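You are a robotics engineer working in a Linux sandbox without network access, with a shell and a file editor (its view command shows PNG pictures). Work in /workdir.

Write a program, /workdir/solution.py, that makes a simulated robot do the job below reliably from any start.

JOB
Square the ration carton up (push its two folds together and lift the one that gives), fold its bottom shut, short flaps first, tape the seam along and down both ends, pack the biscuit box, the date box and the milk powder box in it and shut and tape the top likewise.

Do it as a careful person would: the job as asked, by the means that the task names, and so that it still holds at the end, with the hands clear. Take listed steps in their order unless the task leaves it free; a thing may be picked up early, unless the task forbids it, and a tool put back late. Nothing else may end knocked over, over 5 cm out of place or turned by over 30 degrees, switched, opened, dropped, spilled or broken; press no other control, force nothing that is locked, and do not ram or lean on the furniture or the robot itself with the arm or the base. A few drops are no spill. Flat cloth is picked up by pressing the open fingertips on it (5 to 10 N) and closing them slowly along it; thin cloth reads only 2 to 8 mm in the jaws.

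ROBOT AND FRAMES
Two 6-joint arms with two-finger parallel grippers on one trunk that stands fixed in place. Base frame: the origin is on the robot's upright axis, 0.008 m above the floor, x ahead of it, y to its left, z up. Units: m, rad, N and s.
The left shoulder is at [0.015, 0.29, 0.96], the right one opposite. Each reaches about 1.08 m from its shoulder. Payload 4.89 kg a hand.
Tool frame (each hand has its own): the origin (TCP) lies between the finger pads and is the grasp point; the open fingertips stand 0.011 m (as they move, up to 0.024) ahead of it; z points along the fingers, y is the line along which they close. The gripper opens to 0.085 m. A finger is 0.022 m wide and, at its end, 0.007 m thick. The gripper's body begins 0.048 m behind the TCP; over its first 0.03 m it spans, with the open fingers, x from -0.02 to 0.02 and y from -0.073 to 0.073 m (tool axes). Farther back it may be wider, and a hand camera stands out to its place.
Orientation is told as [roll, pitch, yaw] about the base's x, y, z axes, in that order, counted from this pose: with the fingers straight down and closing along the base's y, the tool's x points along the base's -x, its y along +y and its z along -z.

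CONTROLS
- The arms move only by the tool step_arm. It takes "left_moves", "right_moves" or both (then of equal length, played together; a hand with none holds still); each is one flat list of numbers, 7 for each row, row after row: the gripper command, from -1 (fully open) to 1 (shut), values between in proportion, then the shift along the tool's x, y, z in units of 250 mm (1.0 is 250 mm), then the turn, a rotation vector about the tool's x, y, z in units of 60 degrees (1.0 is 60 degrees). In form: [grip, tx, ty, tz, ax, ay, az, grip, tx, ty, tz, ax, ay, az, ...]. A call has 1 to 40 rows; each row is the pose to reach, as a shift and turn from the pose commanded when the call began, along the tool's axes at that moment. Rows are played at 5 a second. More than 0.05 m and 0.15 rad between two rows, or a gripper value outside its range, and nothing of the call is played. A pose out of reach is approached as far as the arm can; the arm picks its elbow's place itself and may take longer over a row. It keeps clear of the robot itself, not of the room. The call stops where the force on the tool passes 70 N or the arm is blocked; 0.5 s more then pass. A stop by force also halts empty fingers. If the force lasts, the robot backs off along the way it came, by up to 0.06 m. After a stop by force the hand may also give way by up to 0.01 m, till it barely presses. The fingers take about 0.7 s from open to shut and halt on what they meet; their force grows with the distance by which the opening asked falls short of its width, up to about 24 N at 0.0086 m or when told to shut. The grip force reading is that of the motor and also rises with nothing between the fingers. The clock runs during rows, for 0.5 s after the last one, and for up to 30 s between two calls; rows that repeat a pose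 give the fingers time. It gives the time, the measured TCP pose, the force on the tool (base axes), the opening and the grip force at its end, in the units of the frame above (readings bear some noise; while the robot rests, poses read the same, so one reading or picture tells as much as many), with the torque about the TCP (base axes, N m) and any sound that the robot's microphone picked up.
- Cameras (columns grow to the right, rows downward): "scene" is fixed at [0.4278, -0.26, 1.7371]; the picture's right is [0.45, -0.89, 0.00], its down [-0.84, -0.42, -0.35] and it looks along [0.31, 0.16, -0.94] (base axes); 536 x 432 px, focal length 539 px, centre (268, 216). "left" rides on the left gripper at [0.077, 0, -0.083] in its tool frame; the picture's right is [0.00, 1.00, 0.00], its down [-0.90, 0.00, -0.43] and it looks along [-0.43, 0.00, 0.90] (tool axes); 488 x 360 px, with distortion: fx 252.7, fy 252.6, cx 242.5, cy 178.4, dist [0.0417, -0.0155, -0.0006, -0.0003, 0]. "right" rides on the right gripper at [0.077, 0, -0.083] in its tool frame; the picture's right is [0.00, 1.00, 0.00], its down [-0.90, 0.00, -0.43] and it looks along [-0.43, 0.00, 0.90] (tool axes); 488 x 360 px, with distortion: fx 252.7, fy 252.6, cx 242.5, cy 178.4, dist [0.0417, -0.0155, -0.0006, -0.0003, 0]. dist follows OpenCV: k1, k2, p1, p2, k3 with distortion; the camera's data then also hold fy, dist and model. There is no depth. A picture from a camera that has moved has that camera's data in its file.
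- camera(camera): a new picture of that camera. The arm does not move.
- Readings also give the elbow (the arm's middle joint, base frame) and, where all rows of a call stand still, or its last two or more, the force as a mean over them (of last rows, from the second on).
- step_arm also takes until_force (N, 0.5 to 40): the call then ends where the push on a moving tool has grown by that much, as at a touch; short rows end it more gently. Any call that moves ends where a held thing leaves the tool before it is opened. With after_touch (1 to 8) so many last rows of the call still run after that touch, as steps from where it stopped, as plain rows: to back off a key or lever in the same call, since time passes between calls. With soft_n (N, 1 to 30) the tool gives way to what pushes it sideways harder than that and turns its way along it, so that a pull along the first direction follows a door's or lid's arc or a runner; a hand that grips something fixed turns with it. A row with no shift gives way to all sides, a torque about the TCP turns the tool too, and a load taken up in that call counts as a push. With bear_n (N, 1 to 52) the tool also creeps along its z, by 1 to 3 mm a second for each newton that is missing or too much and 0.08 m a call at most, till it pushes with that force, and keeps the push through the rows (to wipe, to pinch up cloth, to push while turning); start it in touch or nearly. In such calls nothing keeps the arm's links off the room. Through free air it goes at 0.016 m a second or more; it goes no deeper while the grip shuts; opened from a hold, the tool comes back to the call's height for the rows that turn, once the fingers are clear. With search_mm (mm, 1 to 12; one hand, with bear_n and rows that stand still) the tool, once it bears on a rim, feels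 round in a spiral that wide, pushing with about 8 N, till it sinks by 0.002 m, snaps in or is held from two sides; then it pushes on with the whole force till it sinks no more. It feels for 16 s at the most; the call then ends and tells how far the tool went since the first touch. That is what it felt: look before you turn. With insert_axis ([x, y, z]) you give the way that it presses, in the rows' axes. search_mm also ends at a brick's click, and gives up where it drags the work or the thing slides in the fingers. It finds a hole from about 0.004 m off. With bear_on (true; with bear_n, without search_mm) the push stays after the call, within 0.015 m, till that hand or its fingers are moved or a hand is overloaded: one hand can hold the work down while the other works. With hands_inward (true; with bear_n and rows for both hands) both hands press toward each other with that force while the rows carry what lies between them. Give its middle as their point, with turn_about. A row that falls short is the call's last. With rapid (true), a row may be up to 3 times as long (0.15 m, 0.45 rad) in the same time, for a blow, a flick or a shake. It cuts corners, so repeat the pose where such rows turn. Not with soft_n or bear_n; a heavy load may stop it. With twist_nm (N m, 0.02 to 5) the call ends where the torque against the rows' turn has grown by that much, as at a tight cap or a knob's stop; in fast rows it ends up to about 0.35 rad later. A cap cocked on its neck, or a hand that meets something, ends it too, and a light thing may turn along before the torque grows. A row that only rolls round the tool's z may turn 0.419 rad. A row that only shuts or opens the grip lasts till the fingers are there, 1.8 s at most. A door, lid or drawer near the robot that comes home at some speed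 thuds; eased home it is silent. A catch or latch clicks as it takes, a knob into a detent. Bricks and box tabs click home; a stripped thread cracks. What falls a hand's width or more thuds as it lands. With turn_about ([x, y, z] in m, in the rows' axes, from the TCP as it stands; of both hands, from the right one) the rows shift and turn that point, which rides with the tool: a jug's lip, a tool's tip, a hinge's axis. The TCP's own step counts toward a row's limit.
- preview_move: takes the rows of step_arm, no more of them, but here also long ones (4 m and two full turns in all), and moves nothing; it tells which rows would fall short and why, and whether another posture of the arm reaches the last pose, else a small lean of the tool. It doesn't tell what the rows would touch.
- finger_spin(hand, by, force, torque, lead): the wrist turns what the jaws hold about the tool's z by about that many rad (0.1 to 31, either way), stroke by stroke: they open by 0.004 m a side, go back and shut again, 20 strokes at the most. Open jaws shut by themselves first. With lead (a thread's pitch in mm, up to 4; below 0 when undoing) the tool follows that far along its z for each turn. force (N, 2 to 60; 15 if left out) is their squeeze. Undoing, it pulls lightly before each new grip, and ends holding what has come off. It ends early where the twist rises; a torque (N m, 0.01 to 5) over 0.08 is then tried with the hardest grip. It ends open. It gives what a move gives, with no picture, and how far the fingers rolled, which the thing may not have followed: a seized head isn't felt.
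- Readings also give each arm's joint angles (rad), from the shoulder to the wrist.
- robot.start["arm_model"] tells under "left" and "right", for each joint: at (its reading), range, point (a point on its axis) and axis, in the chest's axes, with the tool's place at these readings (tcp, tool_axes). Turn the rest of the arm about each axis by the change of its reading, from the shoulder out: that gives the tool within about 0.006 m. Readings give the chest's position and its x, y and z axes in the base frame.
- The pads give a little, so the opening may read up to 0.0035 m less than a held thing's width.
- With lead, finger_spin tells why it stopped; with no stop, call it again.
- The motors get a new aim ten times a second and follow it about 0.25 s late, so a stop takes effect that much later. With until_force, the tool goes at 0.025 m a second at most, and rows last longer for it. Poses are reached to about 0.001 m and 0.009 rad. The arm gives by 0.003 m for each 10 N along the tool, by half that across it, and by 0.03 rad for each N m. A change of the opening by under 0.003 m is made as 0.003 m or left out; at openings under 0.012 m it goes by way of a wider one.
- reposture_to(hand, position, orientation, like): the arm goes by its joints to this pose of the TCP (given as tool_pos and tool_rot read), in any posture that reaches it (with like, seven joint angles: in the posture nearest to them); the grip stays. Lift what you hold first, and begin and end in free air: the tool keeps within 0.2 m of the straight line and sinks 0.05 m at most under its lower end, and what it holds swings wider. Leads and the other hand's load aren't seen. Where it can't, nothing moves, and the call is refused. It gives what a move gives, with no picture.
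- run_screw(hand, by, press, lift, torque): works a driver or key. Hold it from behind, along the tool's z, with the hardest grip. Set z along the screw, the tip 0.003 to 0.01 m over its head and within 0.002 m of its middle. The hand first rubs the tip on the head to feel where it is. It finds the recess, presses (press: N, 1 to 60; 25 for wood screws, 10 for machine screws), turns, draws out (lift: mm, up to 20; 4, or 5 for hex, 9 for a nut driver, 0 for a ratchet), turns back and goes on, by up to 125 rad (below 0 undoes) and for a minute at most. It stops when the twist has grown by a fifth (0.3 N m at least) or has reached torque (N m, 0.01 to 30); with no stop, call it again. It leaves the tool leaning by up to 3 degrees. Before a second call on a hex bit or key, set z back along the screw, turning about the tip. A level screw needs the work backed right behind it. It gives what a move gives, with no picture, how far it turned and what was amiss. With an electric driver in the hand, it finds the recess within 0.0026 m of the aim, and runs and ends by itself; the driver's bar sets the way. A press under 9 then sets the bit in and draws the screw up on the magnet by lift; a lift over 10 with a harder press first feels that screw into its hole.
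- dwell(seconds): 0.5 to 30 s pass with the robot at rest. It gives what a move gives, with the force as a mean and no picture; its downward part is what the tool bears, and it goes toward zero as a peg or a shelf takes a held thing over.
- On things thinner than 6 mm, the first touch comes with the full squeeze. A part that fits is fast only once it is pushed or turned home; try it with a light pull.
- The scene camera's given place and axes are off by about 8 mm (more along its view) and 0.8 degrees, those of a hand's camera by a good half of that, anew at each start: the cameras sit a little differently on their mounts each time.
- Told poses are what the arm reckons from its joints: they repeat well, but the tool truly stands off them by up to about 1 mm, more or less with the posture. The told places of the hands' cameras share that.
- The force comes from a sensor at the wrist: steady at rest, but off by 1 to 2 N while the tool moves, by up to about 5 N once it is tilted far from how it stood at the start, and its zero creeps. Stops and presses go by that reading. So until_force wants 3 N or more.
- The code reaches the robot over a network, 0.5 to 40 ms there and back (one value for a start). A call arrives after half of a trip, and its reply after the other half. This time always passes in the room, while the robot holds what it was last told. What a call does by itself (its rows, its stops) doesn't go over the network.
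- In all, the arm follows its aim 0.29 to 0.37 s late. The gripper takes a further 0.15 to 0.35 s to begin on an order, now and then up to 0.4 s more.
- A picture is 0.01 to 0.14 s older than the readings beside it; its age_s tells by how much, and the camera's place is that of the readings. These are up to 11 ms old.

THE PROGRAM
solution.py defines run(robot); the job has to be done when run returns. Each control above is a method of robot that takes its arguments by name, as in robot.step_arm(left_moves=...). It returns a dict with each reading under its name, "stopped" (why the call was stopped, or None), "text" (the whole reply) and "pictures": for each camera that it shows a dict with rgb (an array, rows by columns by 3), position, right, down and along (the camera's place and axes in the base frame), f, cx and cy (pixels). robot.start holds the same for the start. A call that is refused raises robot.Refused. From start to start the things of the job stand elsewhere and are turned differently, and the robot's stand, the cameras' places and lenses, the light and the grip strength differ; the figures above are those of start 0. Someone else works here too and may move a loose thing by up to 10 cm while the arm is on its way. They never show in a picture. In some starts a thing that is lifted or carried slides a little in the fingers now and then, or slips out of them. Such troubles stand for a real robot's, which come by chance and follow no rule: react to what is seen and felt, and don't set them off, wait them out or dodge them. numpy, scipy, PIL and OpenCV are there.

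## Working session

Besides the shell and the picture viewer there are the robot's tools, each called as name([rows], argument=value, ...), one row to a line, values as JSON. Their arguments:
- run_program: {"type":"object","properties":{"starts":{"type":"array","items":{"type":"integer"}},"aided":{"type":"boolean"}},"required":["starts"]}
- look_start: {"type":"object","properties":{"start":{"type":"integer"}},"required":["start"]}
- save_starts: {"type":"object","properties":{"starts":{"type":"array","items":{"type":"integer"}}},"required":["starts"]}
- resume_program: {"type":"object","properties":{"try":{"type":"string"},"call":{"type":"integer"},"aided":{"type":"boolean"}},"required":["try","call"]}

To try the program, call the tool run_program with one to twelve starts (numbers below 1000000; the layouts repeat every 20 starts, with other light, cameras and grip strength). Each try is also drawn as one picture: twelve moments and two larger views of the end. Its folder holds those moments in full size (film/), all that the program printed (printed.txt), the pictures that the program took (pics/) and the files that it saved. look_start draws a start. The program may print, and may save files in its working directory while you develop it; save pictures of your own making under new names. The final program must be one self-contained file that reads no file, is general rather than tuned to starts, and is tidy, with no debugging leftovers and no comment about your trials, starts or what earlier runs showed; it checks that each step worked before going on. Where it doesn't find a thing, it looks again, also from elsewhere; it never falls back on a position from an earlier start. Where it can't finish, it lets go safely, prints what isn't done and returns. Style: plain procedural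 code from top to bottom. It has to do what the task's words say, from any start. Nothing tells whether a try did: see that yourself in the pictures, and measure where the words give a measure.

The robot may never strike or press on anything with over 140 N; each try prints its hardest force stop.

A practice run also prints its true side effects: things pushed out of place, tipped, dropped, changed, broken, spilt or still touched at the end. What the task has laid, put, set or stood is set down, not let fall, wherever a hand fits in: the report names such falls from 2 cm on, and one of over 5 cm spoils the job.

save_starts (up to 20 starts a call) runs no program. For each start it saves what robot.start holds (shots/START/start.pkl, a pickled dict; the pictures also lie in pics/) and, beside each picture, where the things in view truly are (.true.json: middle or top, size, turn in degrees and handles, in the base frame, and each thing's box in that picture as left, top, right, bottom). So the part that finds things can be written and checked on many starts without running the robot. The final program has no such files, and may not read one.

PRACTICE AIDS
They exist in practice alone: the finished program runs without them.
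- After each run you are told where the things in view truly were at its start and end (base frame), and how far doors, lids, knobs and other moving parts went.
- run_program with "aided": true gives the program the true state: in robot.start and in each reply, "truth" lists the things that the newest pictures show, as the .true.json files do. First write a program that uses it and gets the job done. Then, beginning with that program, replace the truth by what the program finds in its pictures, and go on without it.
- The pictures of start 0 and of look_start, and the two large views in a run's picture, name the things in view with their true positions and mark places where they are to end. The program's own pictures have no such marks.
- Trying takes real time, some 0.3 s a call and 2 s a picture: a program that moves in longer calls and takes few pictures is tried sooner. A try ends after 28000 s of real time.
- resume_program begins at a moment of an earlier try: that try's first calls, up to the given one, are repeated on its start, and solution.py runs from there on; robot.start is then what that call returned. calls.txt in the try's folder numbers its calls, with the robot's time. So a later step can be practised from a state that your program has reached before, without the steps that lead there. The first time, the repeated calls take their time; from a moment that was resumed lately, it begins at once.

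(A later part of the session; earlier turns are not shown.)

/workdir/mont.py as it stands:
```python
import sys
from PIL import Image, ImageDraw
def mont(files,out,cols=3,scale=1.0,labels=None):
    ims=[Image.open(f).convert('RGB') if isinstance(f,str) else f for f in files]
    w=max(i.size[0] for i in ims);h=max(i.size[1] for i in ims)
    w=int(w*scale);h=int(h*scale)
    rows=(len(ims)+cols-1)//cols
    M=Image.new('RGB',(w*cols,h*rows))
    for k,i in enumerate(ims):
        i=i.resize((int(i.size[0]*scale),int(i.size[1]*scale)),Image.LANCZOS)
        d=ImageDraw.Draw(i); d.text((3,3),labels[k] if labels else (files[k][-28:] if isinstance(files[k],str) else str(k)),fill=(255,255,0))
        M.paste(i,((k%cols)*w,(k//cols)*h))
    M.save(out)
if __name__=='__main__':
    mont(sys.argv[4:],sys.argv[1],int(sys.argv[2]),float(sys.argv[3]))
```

View /workdir/v/a.png

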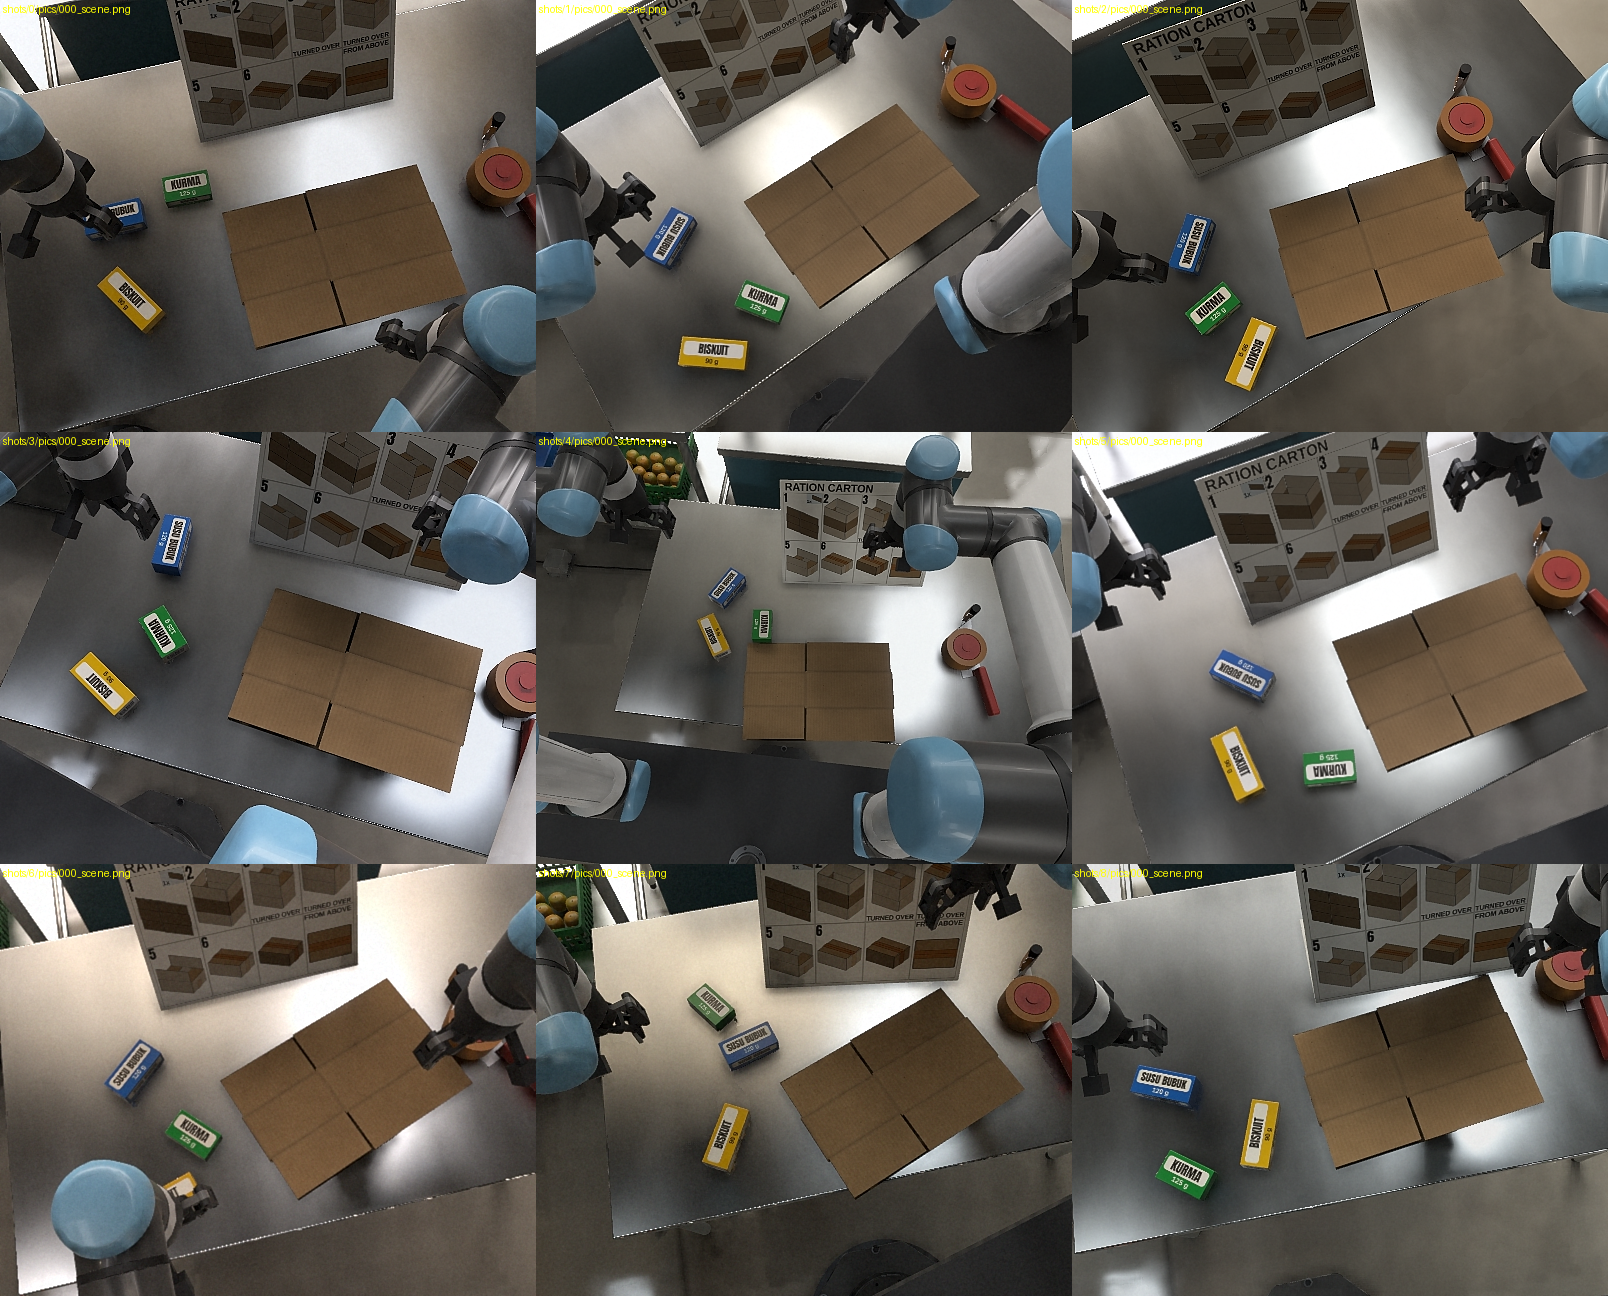

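View /workdir/v/b.png

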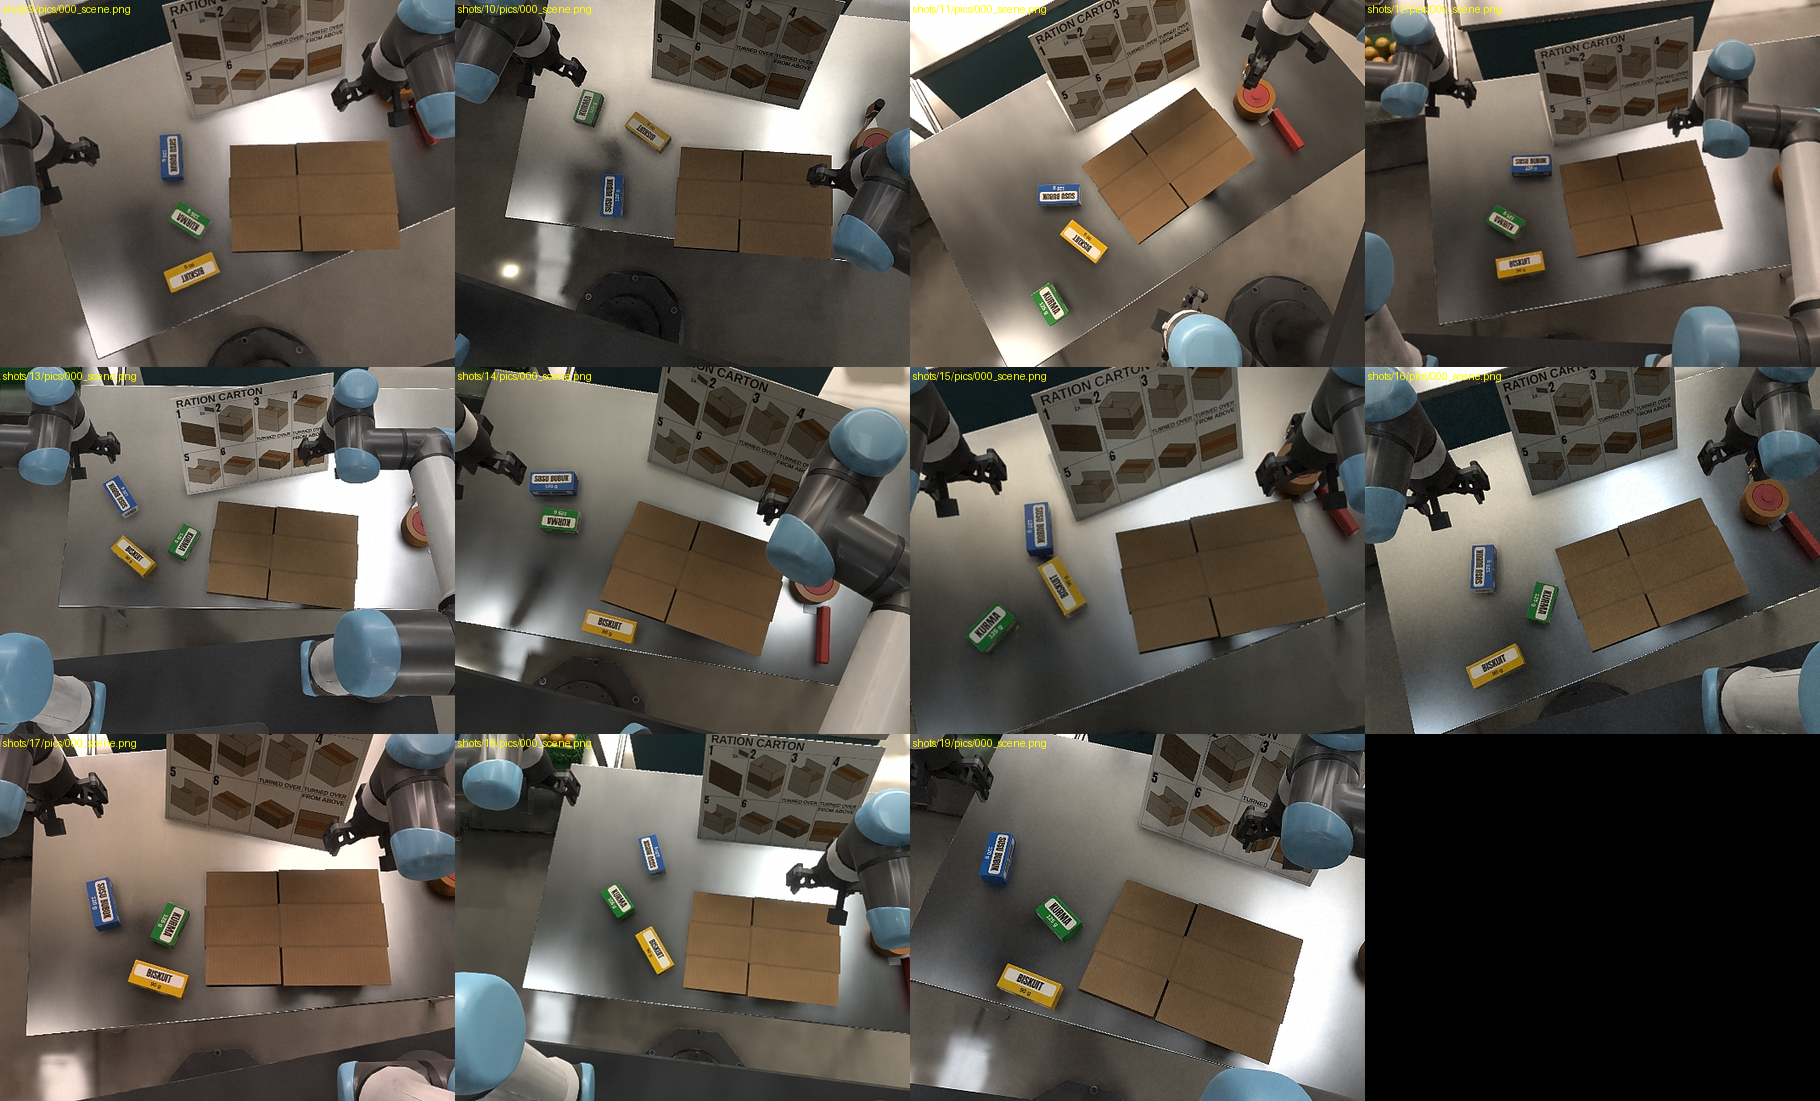

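```bash
cd /workdir; cat > lib0.py <<'E'
import numpy as np, cv2, json
from scipy.spatial.transform import Rotation as Rot, Slerp
R0 = np.diag([-1.0, 1.0, -1.0])
S = {}
def unit(v):
    v = np.asarray(v, float); return v / np.linalg.norm(v)
def frame(z, y):
    z = unit(z); y = np.asarray(y, float); y = unit(y - z * (y @ z))
    return np.column_stack([np.cross(y, z), y, z])
def meas(h):
    r = S['r']
    return np.array(r[h + '_tool_pos']), Rot.from_euler('xyz', r[h + '_tool_rot']).as_matrix() @ R0
def init(robot):
    S['robot'] = robot; S['r'] = robot.start
    for h in ('left', 'right'):
        S[h] = meas(h); S[h + 'g'] = -1.0
def rows_for(h, poses, grips):
    p0, Q0 = S[h]; out = []
    for (p, Q), g in zip(poses, grips):
        out += [float(g)] + list(Q0.T @ (p - p0) / 0.25) + list(Rot.from_matrix(Q0.T @ Q).as_rotvec() / np.radians(60))
    return [float(x) for x in out]
def interp(a, b, t):
    rv = Rot.from_matrix(a[1].T @ b[1]).as_rotvec()
    return a[0] + (b[0] - a[0]) * t, a[1] @ Rot.from_rotvec(rv * t).as_matrix()
def move(left=None, right=None, lg=None, rg=None, step=0.04, turn=0.13, **kw):
    tg = {'left': left, 'right': right}; gs = {'left': lg, 'right': rg}
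    hs = [h for h in tg if tg[h] is not None or gs[h] is not None]
    n = 1
    for h in hs:
        if tg[h] is None: tg[h] = S[h]
        tg[h] = (np.array(tg[h][0], float), tg[h][1])
        if gs[h] is not None: S[h + 'g'] = gs[h]
        n = max(n, int(np.ceil(np.linalg.norm(tg[h][0] - S[h][0]) / step)), int(np.ceil(Rot.from_matrix(S[h][1].T @ tg[h][1]).magnitude() / turn)))
    path = {h: [interp(S[h], tg[h], (i + 1) / n) for i in range(n)] for h in hs}
    for k in range(0, n, 40):
        a = {h + '_moves': rows_for(h, path[h][k:k + 40], [S[h + 'g']] * 40) for h in hs}
        S['r'] = r = S['robot'].step_arm(**a, **kw)
        for h in hs: S[h] = path[h][k:k + 40][-1]
        if r['stopped']:
            print('STOP', r['stopped'])
            for h in hs: S[h] = meas(h)
            break
    for h in hs:
        e = np.linalg.norm(meas(h)[0] - S[h][0])
        if e > 0.004: print('off', h, e, r['text'])
    return r
def lookpose(target, along, dist, right):
    # camera looks along `along` at target from dist
    a = unit(along); rr = np.asarray(right, float); rr = unit(rr - a * (rr @ a))
    d = np.cross(a, rr)
    C = np.column_stack([rr, d, a]); Ct = np.column_stack([[0, 1, 0], unit([-0.903, 0, -0.429]), unit([-0.429, 0, 0.903])])
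    Q = C @ Ct.T
    return np.asarray(target) - a * dist - Q @ np.array([0.077, 0, -0.083]), Q
E
cat lib0.py > solution.py; cat >> solution.py <<'E'
def run(robot):
    init(robot)
    T = {t['name']: t for t in robot.start['truth']}
    print(json.dumps(robot.start['truth']))
    lf = np.array(T['leaflet']['centre']); g = np.array(T['red tape gun']['centre']); c=np.array(T['ration carton']['centre'])
    def shot(h, tgt, along, dist, right):
        r = move(**{h: lookpose(tgt, along, dist, right)})
        r = robot.camera(camera=h); print(r['text'])
        print(json.dumps([t for t in r['truth'] if 'carton' not in t['name']]))
    r = move(right=(S['right'][0] + [0, 0, 0.05], S['right'][1])); print(r['text']); print(r.keys(), r['pictures'].keys())
    shot('right', lf + [0, -0.1, 0], [1, 0, -0.8], 0.22, [0, 1, 0])
    shot('right', lf + [0, 0.1, 0], [1, 0, -0.8], 0.22, [0, 1, 0])
    u = np.array([np.cos(np.radians(16)), np.sin(np.radians(16)), 0]); v = np.array([-u[1], u[0], 0])
    move(right=(g + [0, 0, 0.25], R0))
    shot('right', g, [0, 0, -1], 0.28, v)
    shot('right', g + 0.1 * u, [0, 0, -1], 0.19, v)
    shot('right', g - 0.07 * u, [0, 0, -1], 0.19, v)
    move(right=(g + [0, 0, 0.2], R0))
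    shot('right', g + 0.1 * u, -v + [0, 0, -1], 0.19, u)
    shot('right', g + 0.0 * u, -v + [0, 0, -1], 0.21, u)
    move(right=(g + [0, 0, 0.2], R0))
    shot('right', g + 0.1 * u, v + [0, 0, -1], 0.19, -u)
    shot('right', g + 0.0 * u, v + [0, 0, -1], 0.21, -u)
    move(right=(g + [0, 0, 0.2], R0))
E
```

```text
(no output)
```

run_program(starts=[5], aided=true)

```text
start 5: the program ran to its end; ended at 31 s after 23 calls; force stops 0; side effects: none; picture: runs/003_start5/film.png
truly, at the start (base frame, m): ration carton middle [0.48, -0.117, 0.732], turned -88.0 degrees; biscuit box middle [0.435, 0.238, 0.748], turned -172.0 degrees; ration carton inside top [0.435, -0.119, 0.819], turned -88.0 degrees; date box middle [0.376, 0.088, 0.746], turned 76.0 degrees; milk powder box middle [0.591, 0.187, 0.75], turned 45.0 degrees; ration carton back top flap middle [0.581, -0.283, 0.742], turned to 0.0 degrees (shut 90.0, open 0.0); ration carton back wall middle [0.487, -0.287, 0.742], turned to 178.0 degrees (shut 90.0, open 0.0); leaflet middle [0.812, -0.056, 0.863], turned -85.0 degrees; ration carton front top flap middle [0.573, -0.113, 0.732], turned to 0.0 degrees (shut 90.0, open 0.0); red tape gun middle [0.548, -0.479, 0.759], turned 16.0 degrees; ration carton left top flap middle [0.568, -0.079, 0.739], turned to 0.0 degrees (shut 90.0, open 0.0); ration carton left wall middle [0.478, -0.082, 0.739], turned to 2.0 degrees (shut 90.0, open 0.0); ration carton back bottom flap middle [0.393, -0.291, 0.742], turned to 0.0 degrees (shut 90.0, open 0.0); ration carton front bottom flap middle [0.386, -0.121, 0.732], turned to 0.0 degrees (shut 90.0, open 0.0); ration carton left bottom flap middle [0.388, -0.086, 0.739], turned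 to 0.0 degrees (shut 90.0, open 0.0)
truly, at the end (base frame, m): ration carton middle [0.48, -0.117, 0.732], turned -88.0 degrees; biscuit box middle [0.435, 0.238, 0.748], turned -172.0 degrees; ration carton inside top [0.435, -0.119, 0.819], turned -88.0 degrees; date box middle [0.376, 0.088, 0.746], turned 76.0 degrees; milk powder box middle [0.591, 0.187, 0.75], turned 45.0 degrees; red tape gun middle [0.548, -0.479, 0.759], turned 16.0 degrees; ration carton right wall middle [0.488, -0.323, 0.735], turned to 2.0 degrees (shut 90.0, open 0.0); ration carton back top flap middle [0.581, -0.283, 0.742], turned to 0.0 degrees (shut 90.0, open 0.0); ration carton back wall middle [0.487, -0.287, 0.742], turned to 178.0 degrees (shut 90.0, open 0.0); ration carton right bottom flap middle [0.399, -0.326, 0.735], turned to -0.0 degrees (shut 90.0, open 0.0); ration carton back bottom flap middle [0.393, -0.291, 0.742], turned to 0.0 degrees (shut 90.0, open 0.0); ration carton front top flap middle [0.573, -0.113, 0.732], turned to 0.0 degrees (shut 90.0, open 0.0)
truly, parts that move: ration carton back top flap turns from 90 (shut) to 0 (open) degrees: 0 at the start, 0 to 0 on the way, 0 at the end; ration carton back wall turns from 90 (shut) to 0 (open) degrees: 178 at the start, 178 to 178 on the way, 178 at the end; ration carton front top flap turns from 90 (shut) to 0 (open) degrees: 0 at the start, 0 to 0 on the way, 0 at the end; ration carton left top flap turns from 90 (shut) to 0 (open) degrees: 0 at the start, 0 to 0 on the way, 0 at the end; ration carton left wall turns from 90 (shut) to 0 (open) degrees: 2 at the start, 2 to 2 on the way, 2 at the end; ration carton back bottom flap turns from 90 (shut) to 0 (open) degrees: 0 at the start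, 0 to 0 on the way, 0 at the end; ration carton front bottom flap turns from 90 (shut) to 0 (open) degrees: 0 at the start, 0 to 0 on the way, 0 at the end; ration carton left bottom flap turns from 90 (shut) to 0 (open) degrees: 0 at the start, 0 to 0 on the way, 0 at the end
0.05, 0.036], "yaw": -172.0, "tilt": 0, "foot_top_z": [0.73, 0.766]}, {"name": "date box", "centre": [0.376, 0.088, 0.746], "size": [0.09, 0.054, 0.032], "yaw": 76.0, "tilt": 0, "foot_top_z": [0.73, 0.762]}, {"name": "milk powder box", "centre": [0.591, 0.187, 0.75], "size": [0.11, 0.052, 0.04], "yaw": 45.0, "tilt": 0, "foot_top_z": [0.73, 0.77]}, {"name": "red tape gun", "centre": [0.548, -0.479, 0.759], "size": [0.307, 0.125, 0.058], "yaw": 16.0, "tilt": 0, "foot_top_z": [0.73, 0.788], "handles": [[0.463, -0.521, 0.759]]}, {"name": "leaflet", "centre": [0.812, -0.056, 0.863], "size": [0.42, 0.193, 0.265], "yaw": -85.0, "tilt": 0, "foot_top_z": [0.73, 0.996]}]
taken
[{"name": "biscuit box", "centre": [0.435, 0.238, 0.748], "size": [0.12, 0.05, 0.036], "yaw": -172.0, "tilt": 0, "foot_top_z": [0.73, 0.766]}, {"name": "date box", "centre": [0.376, 0.088, 0.746], "size": [0.09, 0.054, 0.032], "yaw": 76.0, "tilt": 0, "foot_top_z": [0.73, 0.762]}, {"name": "milk powder box", "centre": [0.591, 0.187, 0.75], "size": [0.11, 0.052, 0.04], "yaw": 45.0, "tilt": 0, "foot_top_z": [0.73, 0.77]}, {"name": "red tape gun", "centre": [0.548, -0.479, 0.759], "size": [0.307, 0.125, 0.058], "yaw": 16.0, "tilt": 0, "foot_top_z": [0.73, 0.788], "handles": [[0.463, -0.521, 0.759]]}]
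taken
[{"name": "biscuit box", "centre": [0.435, 0.238, 0.748], "size": [0.12, 0.05, 0.036], "yaw": -172.0, "tilt": 0, "foot_top_z": [0.73, 0.766]}, {"name": "date box", "centre": [0.376, 0.088, 0.746], "size": [0.09, 0.054, 0.032], "yaw": 76.0, "tilt": 0, "foot_top_z": [0.73, 0.762]}, {"name": "milk powder box", "centre": [0.591, 0.187, 0.75], "size": [0.11, 0.052, 0.04], "yaw": 45.0, "tilt": 0, "foot_top_z": [0.73, 0.77]}, {"name": "red tape gun", "centre": [0.548, -0.479, 0.759], "size": [0.307, 0.125, 0.058], "yaw": 16.0, "tilt": 0, "foot_top_z": [0.73, 0.788], "handles": [[0.463, -0.521, 0.759]]}]
taken
[{"name": "biscuit box", "centre": [0.435, 0.238, 0.748], "size": [0.12, 0.05, 0.036], "yaw": -172.0, "tilt": 0, "foot_top_z": [0.73, 0.766]}, {"name": "date box", "centre": [0.376, 0.088, 0.746], "size": [0.09, 0.054, 0.032], "yaw": 76.0, "tilt": 0, "foot_top_z": [0.73, 0.762]}, {"name": "milk powder box", "centre": [0.591, 0.187, 0.75], "size": [0.11, 0.052, 0.04], "yaw": 45.0, "tilt": 0, "foot_top_z": [0.73, 0.77]}, {"name": "red tape gun", "centre": [0.548, -0.479, 0.759], "size": [0.307, 0.125, 0.058], "yaw": 16.0, "tilt": 0, "foot_top_z": [0.73, 0.788], "handles": [[0.463, -0.521, 0.759]]}]
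```

```bash
cd /workdir; ls -R runs/003_start5; cut -c1-400 runs/003_start5/printed.txt | head -50; cat runs/003_start5/calls.txt | cut -c1-200
```

```text
runs/003_start5:
calls.txt
film
film.png
pics
printed.txt
solution.py

runs/003_start5/film:
00_0s.png
01_0s.png
02_8s.png
03_8s.png
04_15s.png
05_15s.png
06_22s.png
07_22s.png
08_27s.png
09_27s.png
10_31s.png
11_31s.png

runs/003_start5/pics:
000_left.json
000_left.png
000_right.json
000_right.png
000_scene.json
000_scene.png
003_right.json
003_right.png
005_right.json
005_right.png
009_right.json
009_right.png
011_right.json
011_right.png
013_right.json
013_right.png
017_right.json
017_right.png
019_right.json
019_right.png
023_right.json
023_right.png
026_right.json
026_right.png
[{"name": "ration carton", "centre": [0.48, -0.117, 0.732], "size": [0.24, 0.101, 0.004], "yaw": -88.0, "tilt": 0, "foot_top_z": [0.73, 0.734]}, {"name": "biscuit box", "centre": [0.435, 0.238, 0.748], "size": [0.12, 0.05, 0.036], "yaw": -172.0, "tilt": 0, "foot_top_z": [0.73, 0.766]}, {"name": "ration carton inside", "top": [0.435, -0.119, 0.819], "size": [0.228, 0.158], "yaw": -88.0}, {"name": "
time_s: 1.1
left_tool_pos: [0.6349, 0.295, 1.0387]
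left_tool_rot: [0.0, 0.0, 0.0]
left_wrist_force: [0.0, 0.2, -0.2]
left_ft_torque: [-0.03, -0.01, 0.0]
left_grip_width: 0.0852
left_gripper_force: 0.0
left_joint angles: [-0.016, 0.22, 0.0, 1.593, 1.812, 1.571, -0.016]
left_elbow: [0.1528, 0.4141, 1.3751]
right_tool_pos: [0.6469, -0.2649, 1.0693]
right_tool_rot: [0.0, -0.002, 0.0]
right_wrist_force: [0.1, -0.3, -0.3]
right_ft_torque: [0.06, 0.01, -0.03]
right_grip_width: 0.0852
right_gripper_force: 0.1
right_joint angles: [0.035, 0.248, 0.0, 1.477, 1.726, 1.571, 0.037]
right_elbow: [0.1639, -0.409, 1.372]
right joints allow a turn about the tool's z of: [2.967, -2.967]
chest position: [-0.0, 0.0001, 0.9601]
chest axes: [[1.0, 0.0, 0.0], [0.0, 1.0, 0.0], [0.0, 0.0, 1.0]]
dict_keys(['stopped', 'text', 'time_s', 'left_tool_pos', 'left_tool_rot', 'left_wrist_force', 'left_ft_torque', 'left_grip_width', 'left_gripper_force', 'left_joint angles', 'left_elbow', 'right_tool_pos', 'right_tool_rot', 'right_wrist_force', 'right_ft_torque', 'right_grip_width', 'right_gripper_force', 'right_joint angles', 'right_elbow', "right joints allow a turn about the tool's z of", 'ches
taken
[{"name": "biscuit box", "centre": [0.435, 0.238, 0.748], "size": [0.12, 0.05, 0.036], "yaw": -172.0, "tilt": 0, "foot_top_z": [0.73, 0.766]}, {"name": "date box", "centre": [0.376, 0.088, 0.746], "size": [0.09, 0.054, 0.032], "yaw": 76.0, "tilt": 0, "foot_top_z": [0.73, 0.762]}, {"name": "milk powder box", "centre": [0.591, 0.187, 0.75], "size": [0.11, 0.052, 0.04], "yaw": 45.0, "tilt": 0, "foot_
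taken
[{"name": "biscuit box", "centre": [0.435, 0.238, 0.748], "size": [0.12, 0.05, 0.036], "yaw": -172.0, "tilt": 0, "foot_top_z": [0.73, 0.766]}, {"name": "date box", "centre": [0.376, 0.088, 0.746], "size": [0.09, 0.054, 0.032], "yaw": 76.0, "tilt": 0, "foot_top_z": [0.73, 0.762]}, {"name": "milk powder box", "centre": [0.591, 0.187, 0.75], "size": [0.11, 0.052, 0.04], "yaw": 45.0, "tilt": 0, "foot_
taken
[{"name": "biscuit box", "centre": [0.435, 0.238, 0.748], "size": [0.12, 0.05, 0.036], "yaw": -172.0, "tilt": 0, "foot_top_z": [0.73, 0.766]}, {"name": "date box", "centre": [0.376, 0.088, 0.746], "size": [0.09, 0.054, 0.032], "yaw": 76.0, "tilt": 0, "foot_top_z": [0.73, 0.762]}, {"name": "milk powder box", "centre": [0.591, 0.187, 0.75], "size": [0.11, 0.052, 0.04], "yaw": 45.0, "tilt": 0, "foot_
taken
[{"name": "biscuit box", "centre": [0.435, 0.238, 0.748], "size": [0.12, 0.05, 0.036], "yaw": -172.0, "tilt": 0, "foot_top_z": [0.73, 0.766]}, {"name": "date box", "centre": [0.376, 0.088, 0.746], "size": [0.09, 0.054, 0.032], "yaw": 76.0, "tilt": 0, "foot_top_z": [0.73, 0.762]}, {"name": "milk powder box", "centre": [0.591, 0.187, 0.75], "size": [0.11, 0.052, 0.04], "yaw": 45.0, "tilt": 0, "foot_
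taken
[{"name": "biscuit box", "centre": [0.435, 0.238, 0.748], "size": [0.12, 0.05, 0.036], "yaw": -172.0, "tilt": 0, "foot_top_z": [0.73, 0.766]}, {"name": "date box", "centre": [0.376, 0.088, 0.746], "size": [0.09, 0.054, 0.032], "yaw": 76.0, "tilt": 0, "foot_top_z": [0.73, 0.762]}, {"name": "milk powder box", "centre": [0.591, 0.187, 0.75], "size": [0.11, 0.052, 0.04], "yaw": 45.0, "tilt": 0, "foot_
taken
[{"name": "biscuit box", "centre": [0.435, 0.238, 0.748], "size": [0.12, 0.05, 0.036], "yaw": -172.0, "tilt": 0, "foot_top_z": [0.73, 0.766]}, {"name": "date box", "centre": [0.376, 0.088, 0.746], "size": [0.09, 0.054, 0.032], "yaw": 76.0, "tilt": 0, "foot_top_z": [0.73, 0.762]}, {"name": "milk powder box", "centre": [0.591, 0.187, 0.75], "size": [0.11, 0.052, 0.04], "yaw": 45.0, "tilt": 0, "foot_
taken
[{"name": "biscuit box", "centre": [0.435, 0.238, 0.748], "size": [0.12, 0.05, 0.036], "yaw": -172.0, "tilt": 0, "foot_top_z": [0.73, 0.766]}, {"name": "date box", "centre": [0.376, 0.088, 0.746], "size": [0.09, 0.054, 0.032], "yaw": 76.0, "tilt": 0, "foot_top_z": [0.73, 0.762]}, {"name": "milk powder box", "centre": [0.591, 0.187, 0.75], "size": [0.11, 0.052, 0.04], "yaw": 45.0, "tilt": 0, "foot_
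taken
[{"name": "biscuit box", "centre": [0.435, 0.238, 0.748], "size": [0.12, 0.05, 0.036], "yaw": -172.0, "tilt": 0, "foot_top_z": [0.73, 0.766]}, {"name": "date box", "centre": [0.376, 0.088, 0.746], "size": [0.09, 0.054, 0.032], "yaw": 76.0, "tilt": 0, "foot_top_z": [0.73, 0.762]}, {"name": "milk powder box", "centre": [0.591, 0.187, 0.75], "size": [0.11, 0.052, 0.04], "yaw": 45.0, "tilt": 0, "foot_
taken
[{"name": "biscuit box", "centre": [0.435, 0.238, 0.748], "size": [0.12, 0.05, 0.036], "yaw": -172.0, "tilt": 0, "foot_top_z": [0.73, 0.766]}, {"name": "date box", "centre": [0.376, 0.088, 0.746], "size": [0.09, 0.054, 0.032], "yaw": 76.0, "tilt": 0, "foot_top_z": [0.73, 0.762]}, {"name": "milk powder box", "centre": [0.591, 0.187, 0.75], "size": [0.11, 0.052, 0.04], "yaw": 45.0, "tilt": 0, "foot_
1 1.1 s step_arm
2 2.7 s step_arm
3 2.7 s camera
4 4.4 s step_arm
5 4.4 s camera
6 8.1 s step_arm
7 9.8 s step_arm
8 9.8 s camera
9 11.4 s step_arm
10 11.4 s camera
11 13.0 s step_arm
12 13.1 s camera
13 14.7 s step_arm
14 17.6 s step_arm
15 17.6 s camera
16 18.9 s step_arm
17 18.9 s camera
18 21.7 s step_arm
19 25.4 s step_arm
20 25.4 s camera
21 26.8 s step_arm
22 26.8 s camera
23 30.5 s step_arm
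```

View /workdir/runs/003_start5/film.png

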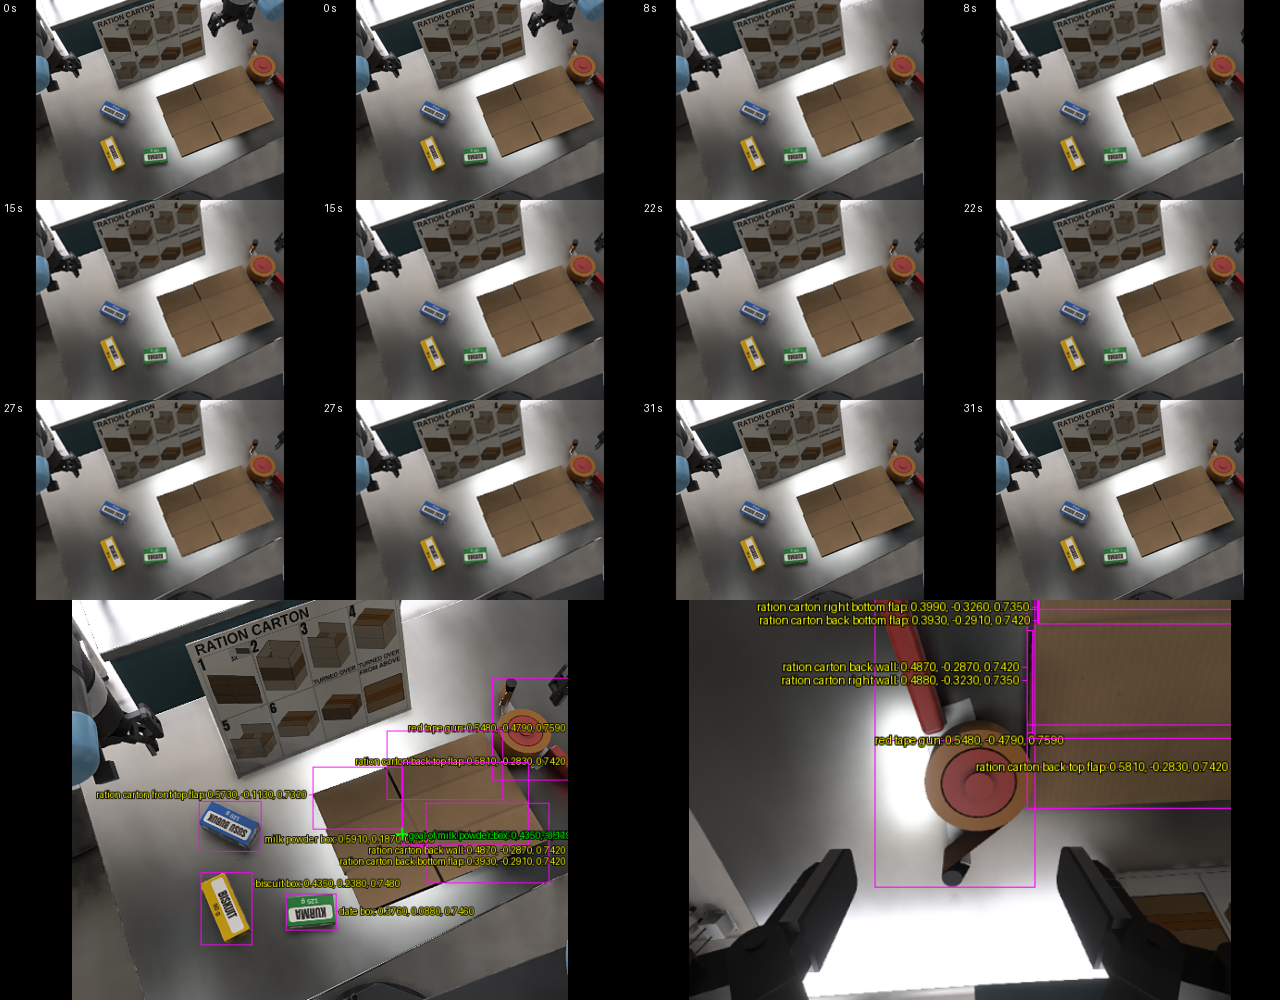

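```bash
cd /workdir; python3 - <<'E'
from mont import *
d='runs/003_start5/pics/'
mont([Image.open(d+f).rotate(180) for f in ['005_right.png','003_right.png']],'v/a.png',2,1.6)
mont([d+f'{k:03d}_right.png' for k in [9,11,13,17,19,23]],'v/b.png',3,1.3)
E
```

```text
(no output)
```

View /workdir/v/a.png

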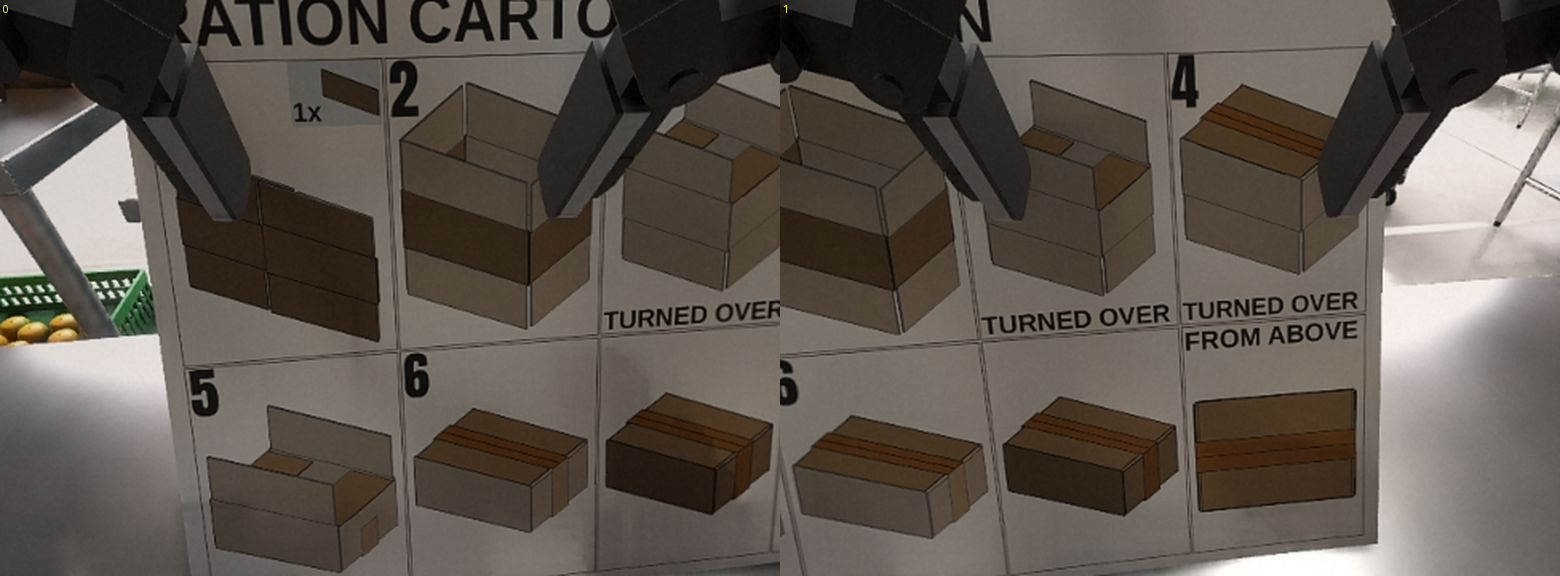

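View /workdir/v/b.png

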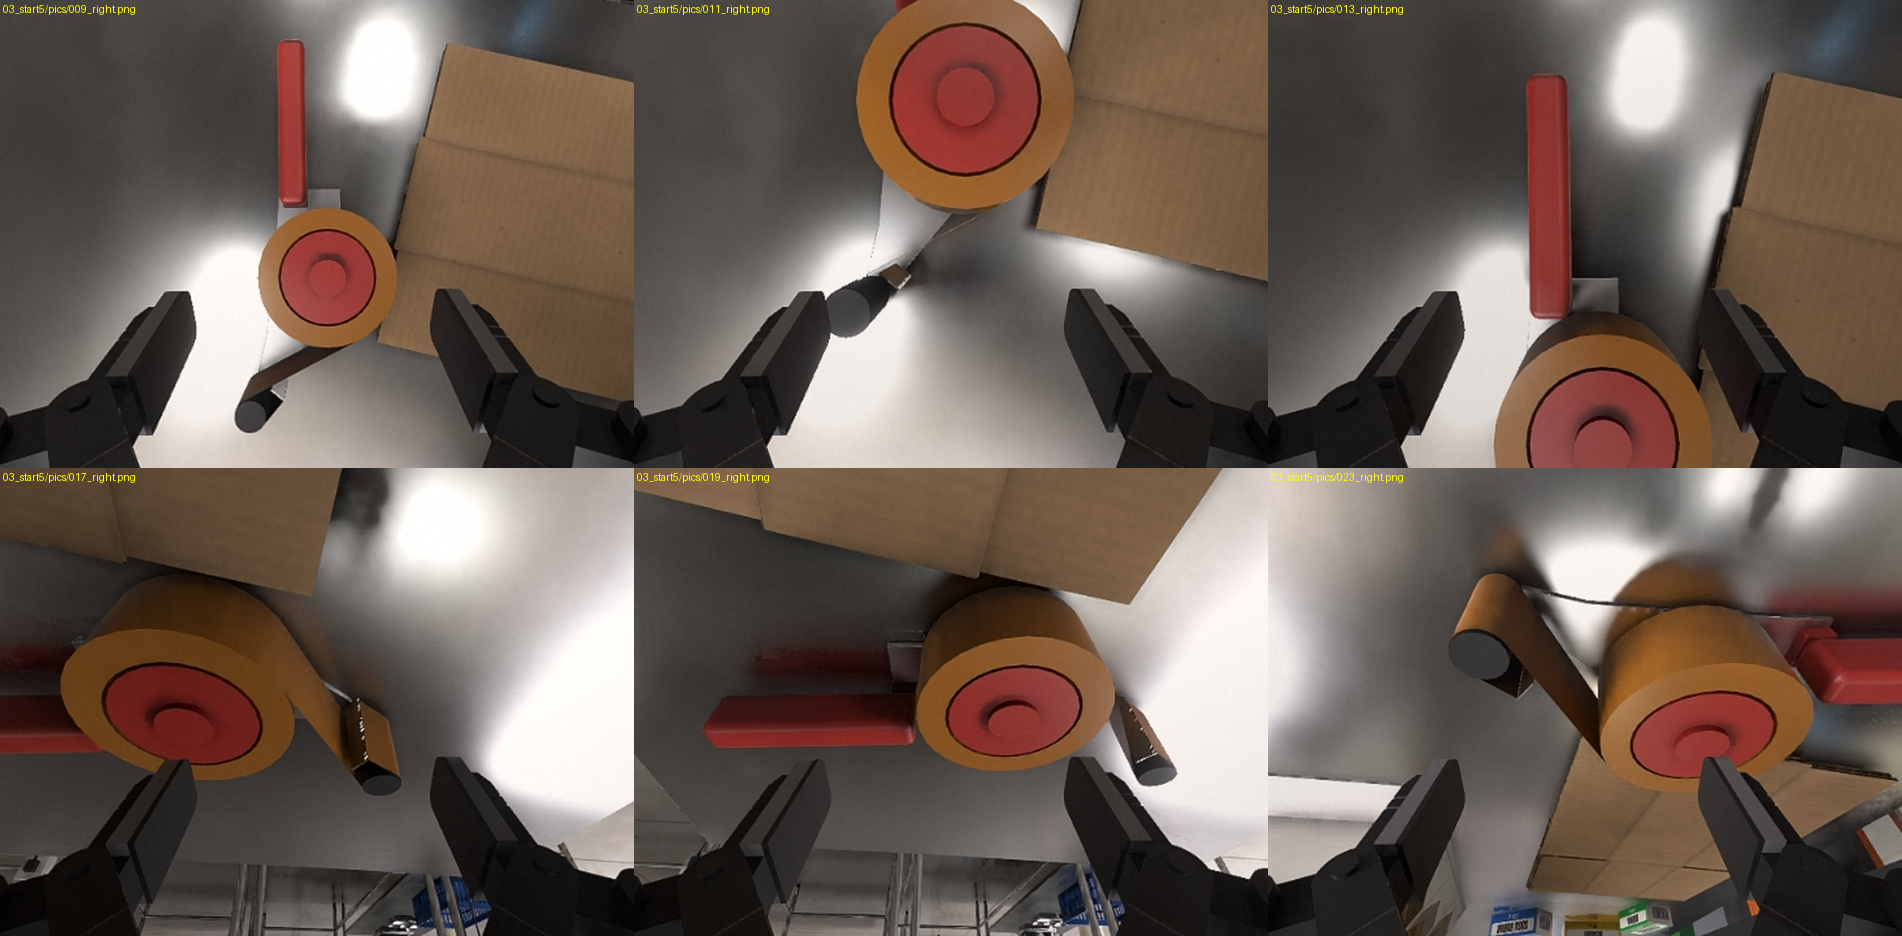

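```bash
cd /workdir; python3 - <<'E'
from mont import *
d='runs/003_start5/pics/'
def cr(k,cx,cy,r=45):
    return Image.open(d+f'{k:03d}_right.png').crop((cx-r,cy-r,cx+r,cy+r)).resize((450,450),Image.BICUBIC)
mont([cr(9,205,305),cr(11,185,225),cr(17,285,215),cr(19,395,215),cr(23,175,125),cr(26,110,125)],'v/a.png',3,1)
import json,numpy as np
L=open('runs/003_start5/printed.txt').readline()
T=json.loads(L)
c=np.array([0.48,-0.117,0.732]);a=np.radians(-87.7)
R=np.array([[np.cos(a),np.sin(a),0],[-np.sin(a),np.cos(a),0],[0,0,1]])
np.set_printoptions(precision=3,suppress=True)
for t in T:
    if 'pivot' in t: print(t['name'],R@(t['centre']-c),'piv',R@(t['pivot']-c),'ax',R@t['axis'],t['now'],[R@(h-c) for h in t.get('handles',[])])
E
```

```text
ration carton back top flap [0.17  0.094 0.01 ] piv [0.17  0.051 0.01 ] ax [-1.001  0.     0.   ] 0.0 [array([0.17 , 0.128, 0.01 ])]
ration carton back wall [0.17 0.   0.01] piv [0.29  0.    0.008] ax [-0.    -1.001  0.   ] 178.0 []
ration carton front top flap [-0.     0.093  0.   ] piv [0.   0.05 0.  ] ax [ 1.001 -0.     0.   ] 0.0 [array([0.   , 0.128, 0.   ])]
ration carton left top flap [-0.034  0.089  0.007] piv [-0.035  0.046  0.007] ax [-1.001  0.    -0.03 ] 0.0 [array([-0.035,  0.125,  0.007])]
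ration carton left wall [-0.035 -0.001  0.007] piv [ 0.05  -0.     0.008] ax [-0.    -1.001  0.   ] 2.0 []
ration carton back bottom flap [ 0.17  -0.094  0.01 ] piv [ 0.17  -0.051  0.01 ] ax [ 1.001 -0.     0.   ] 0.0 [array([ 0.21 , -0.129,  0.01 ])]
ration carton front bottom flap [ 0.    -0.094  0.   ] piv [ 0.001 -0.051  0.   ] ax [-1.001  0.     0.   ] 0.0 [array([-0.038, -0.129,  0.   ])]
ration carton left bottom flap [-0.035 -0.091  0.007] piv [-0.035 -0.048  0.007] ax [ 1.001 -0.     0.03 ] 0.0 [array([-0.007, -0.125,  0.008])]
```

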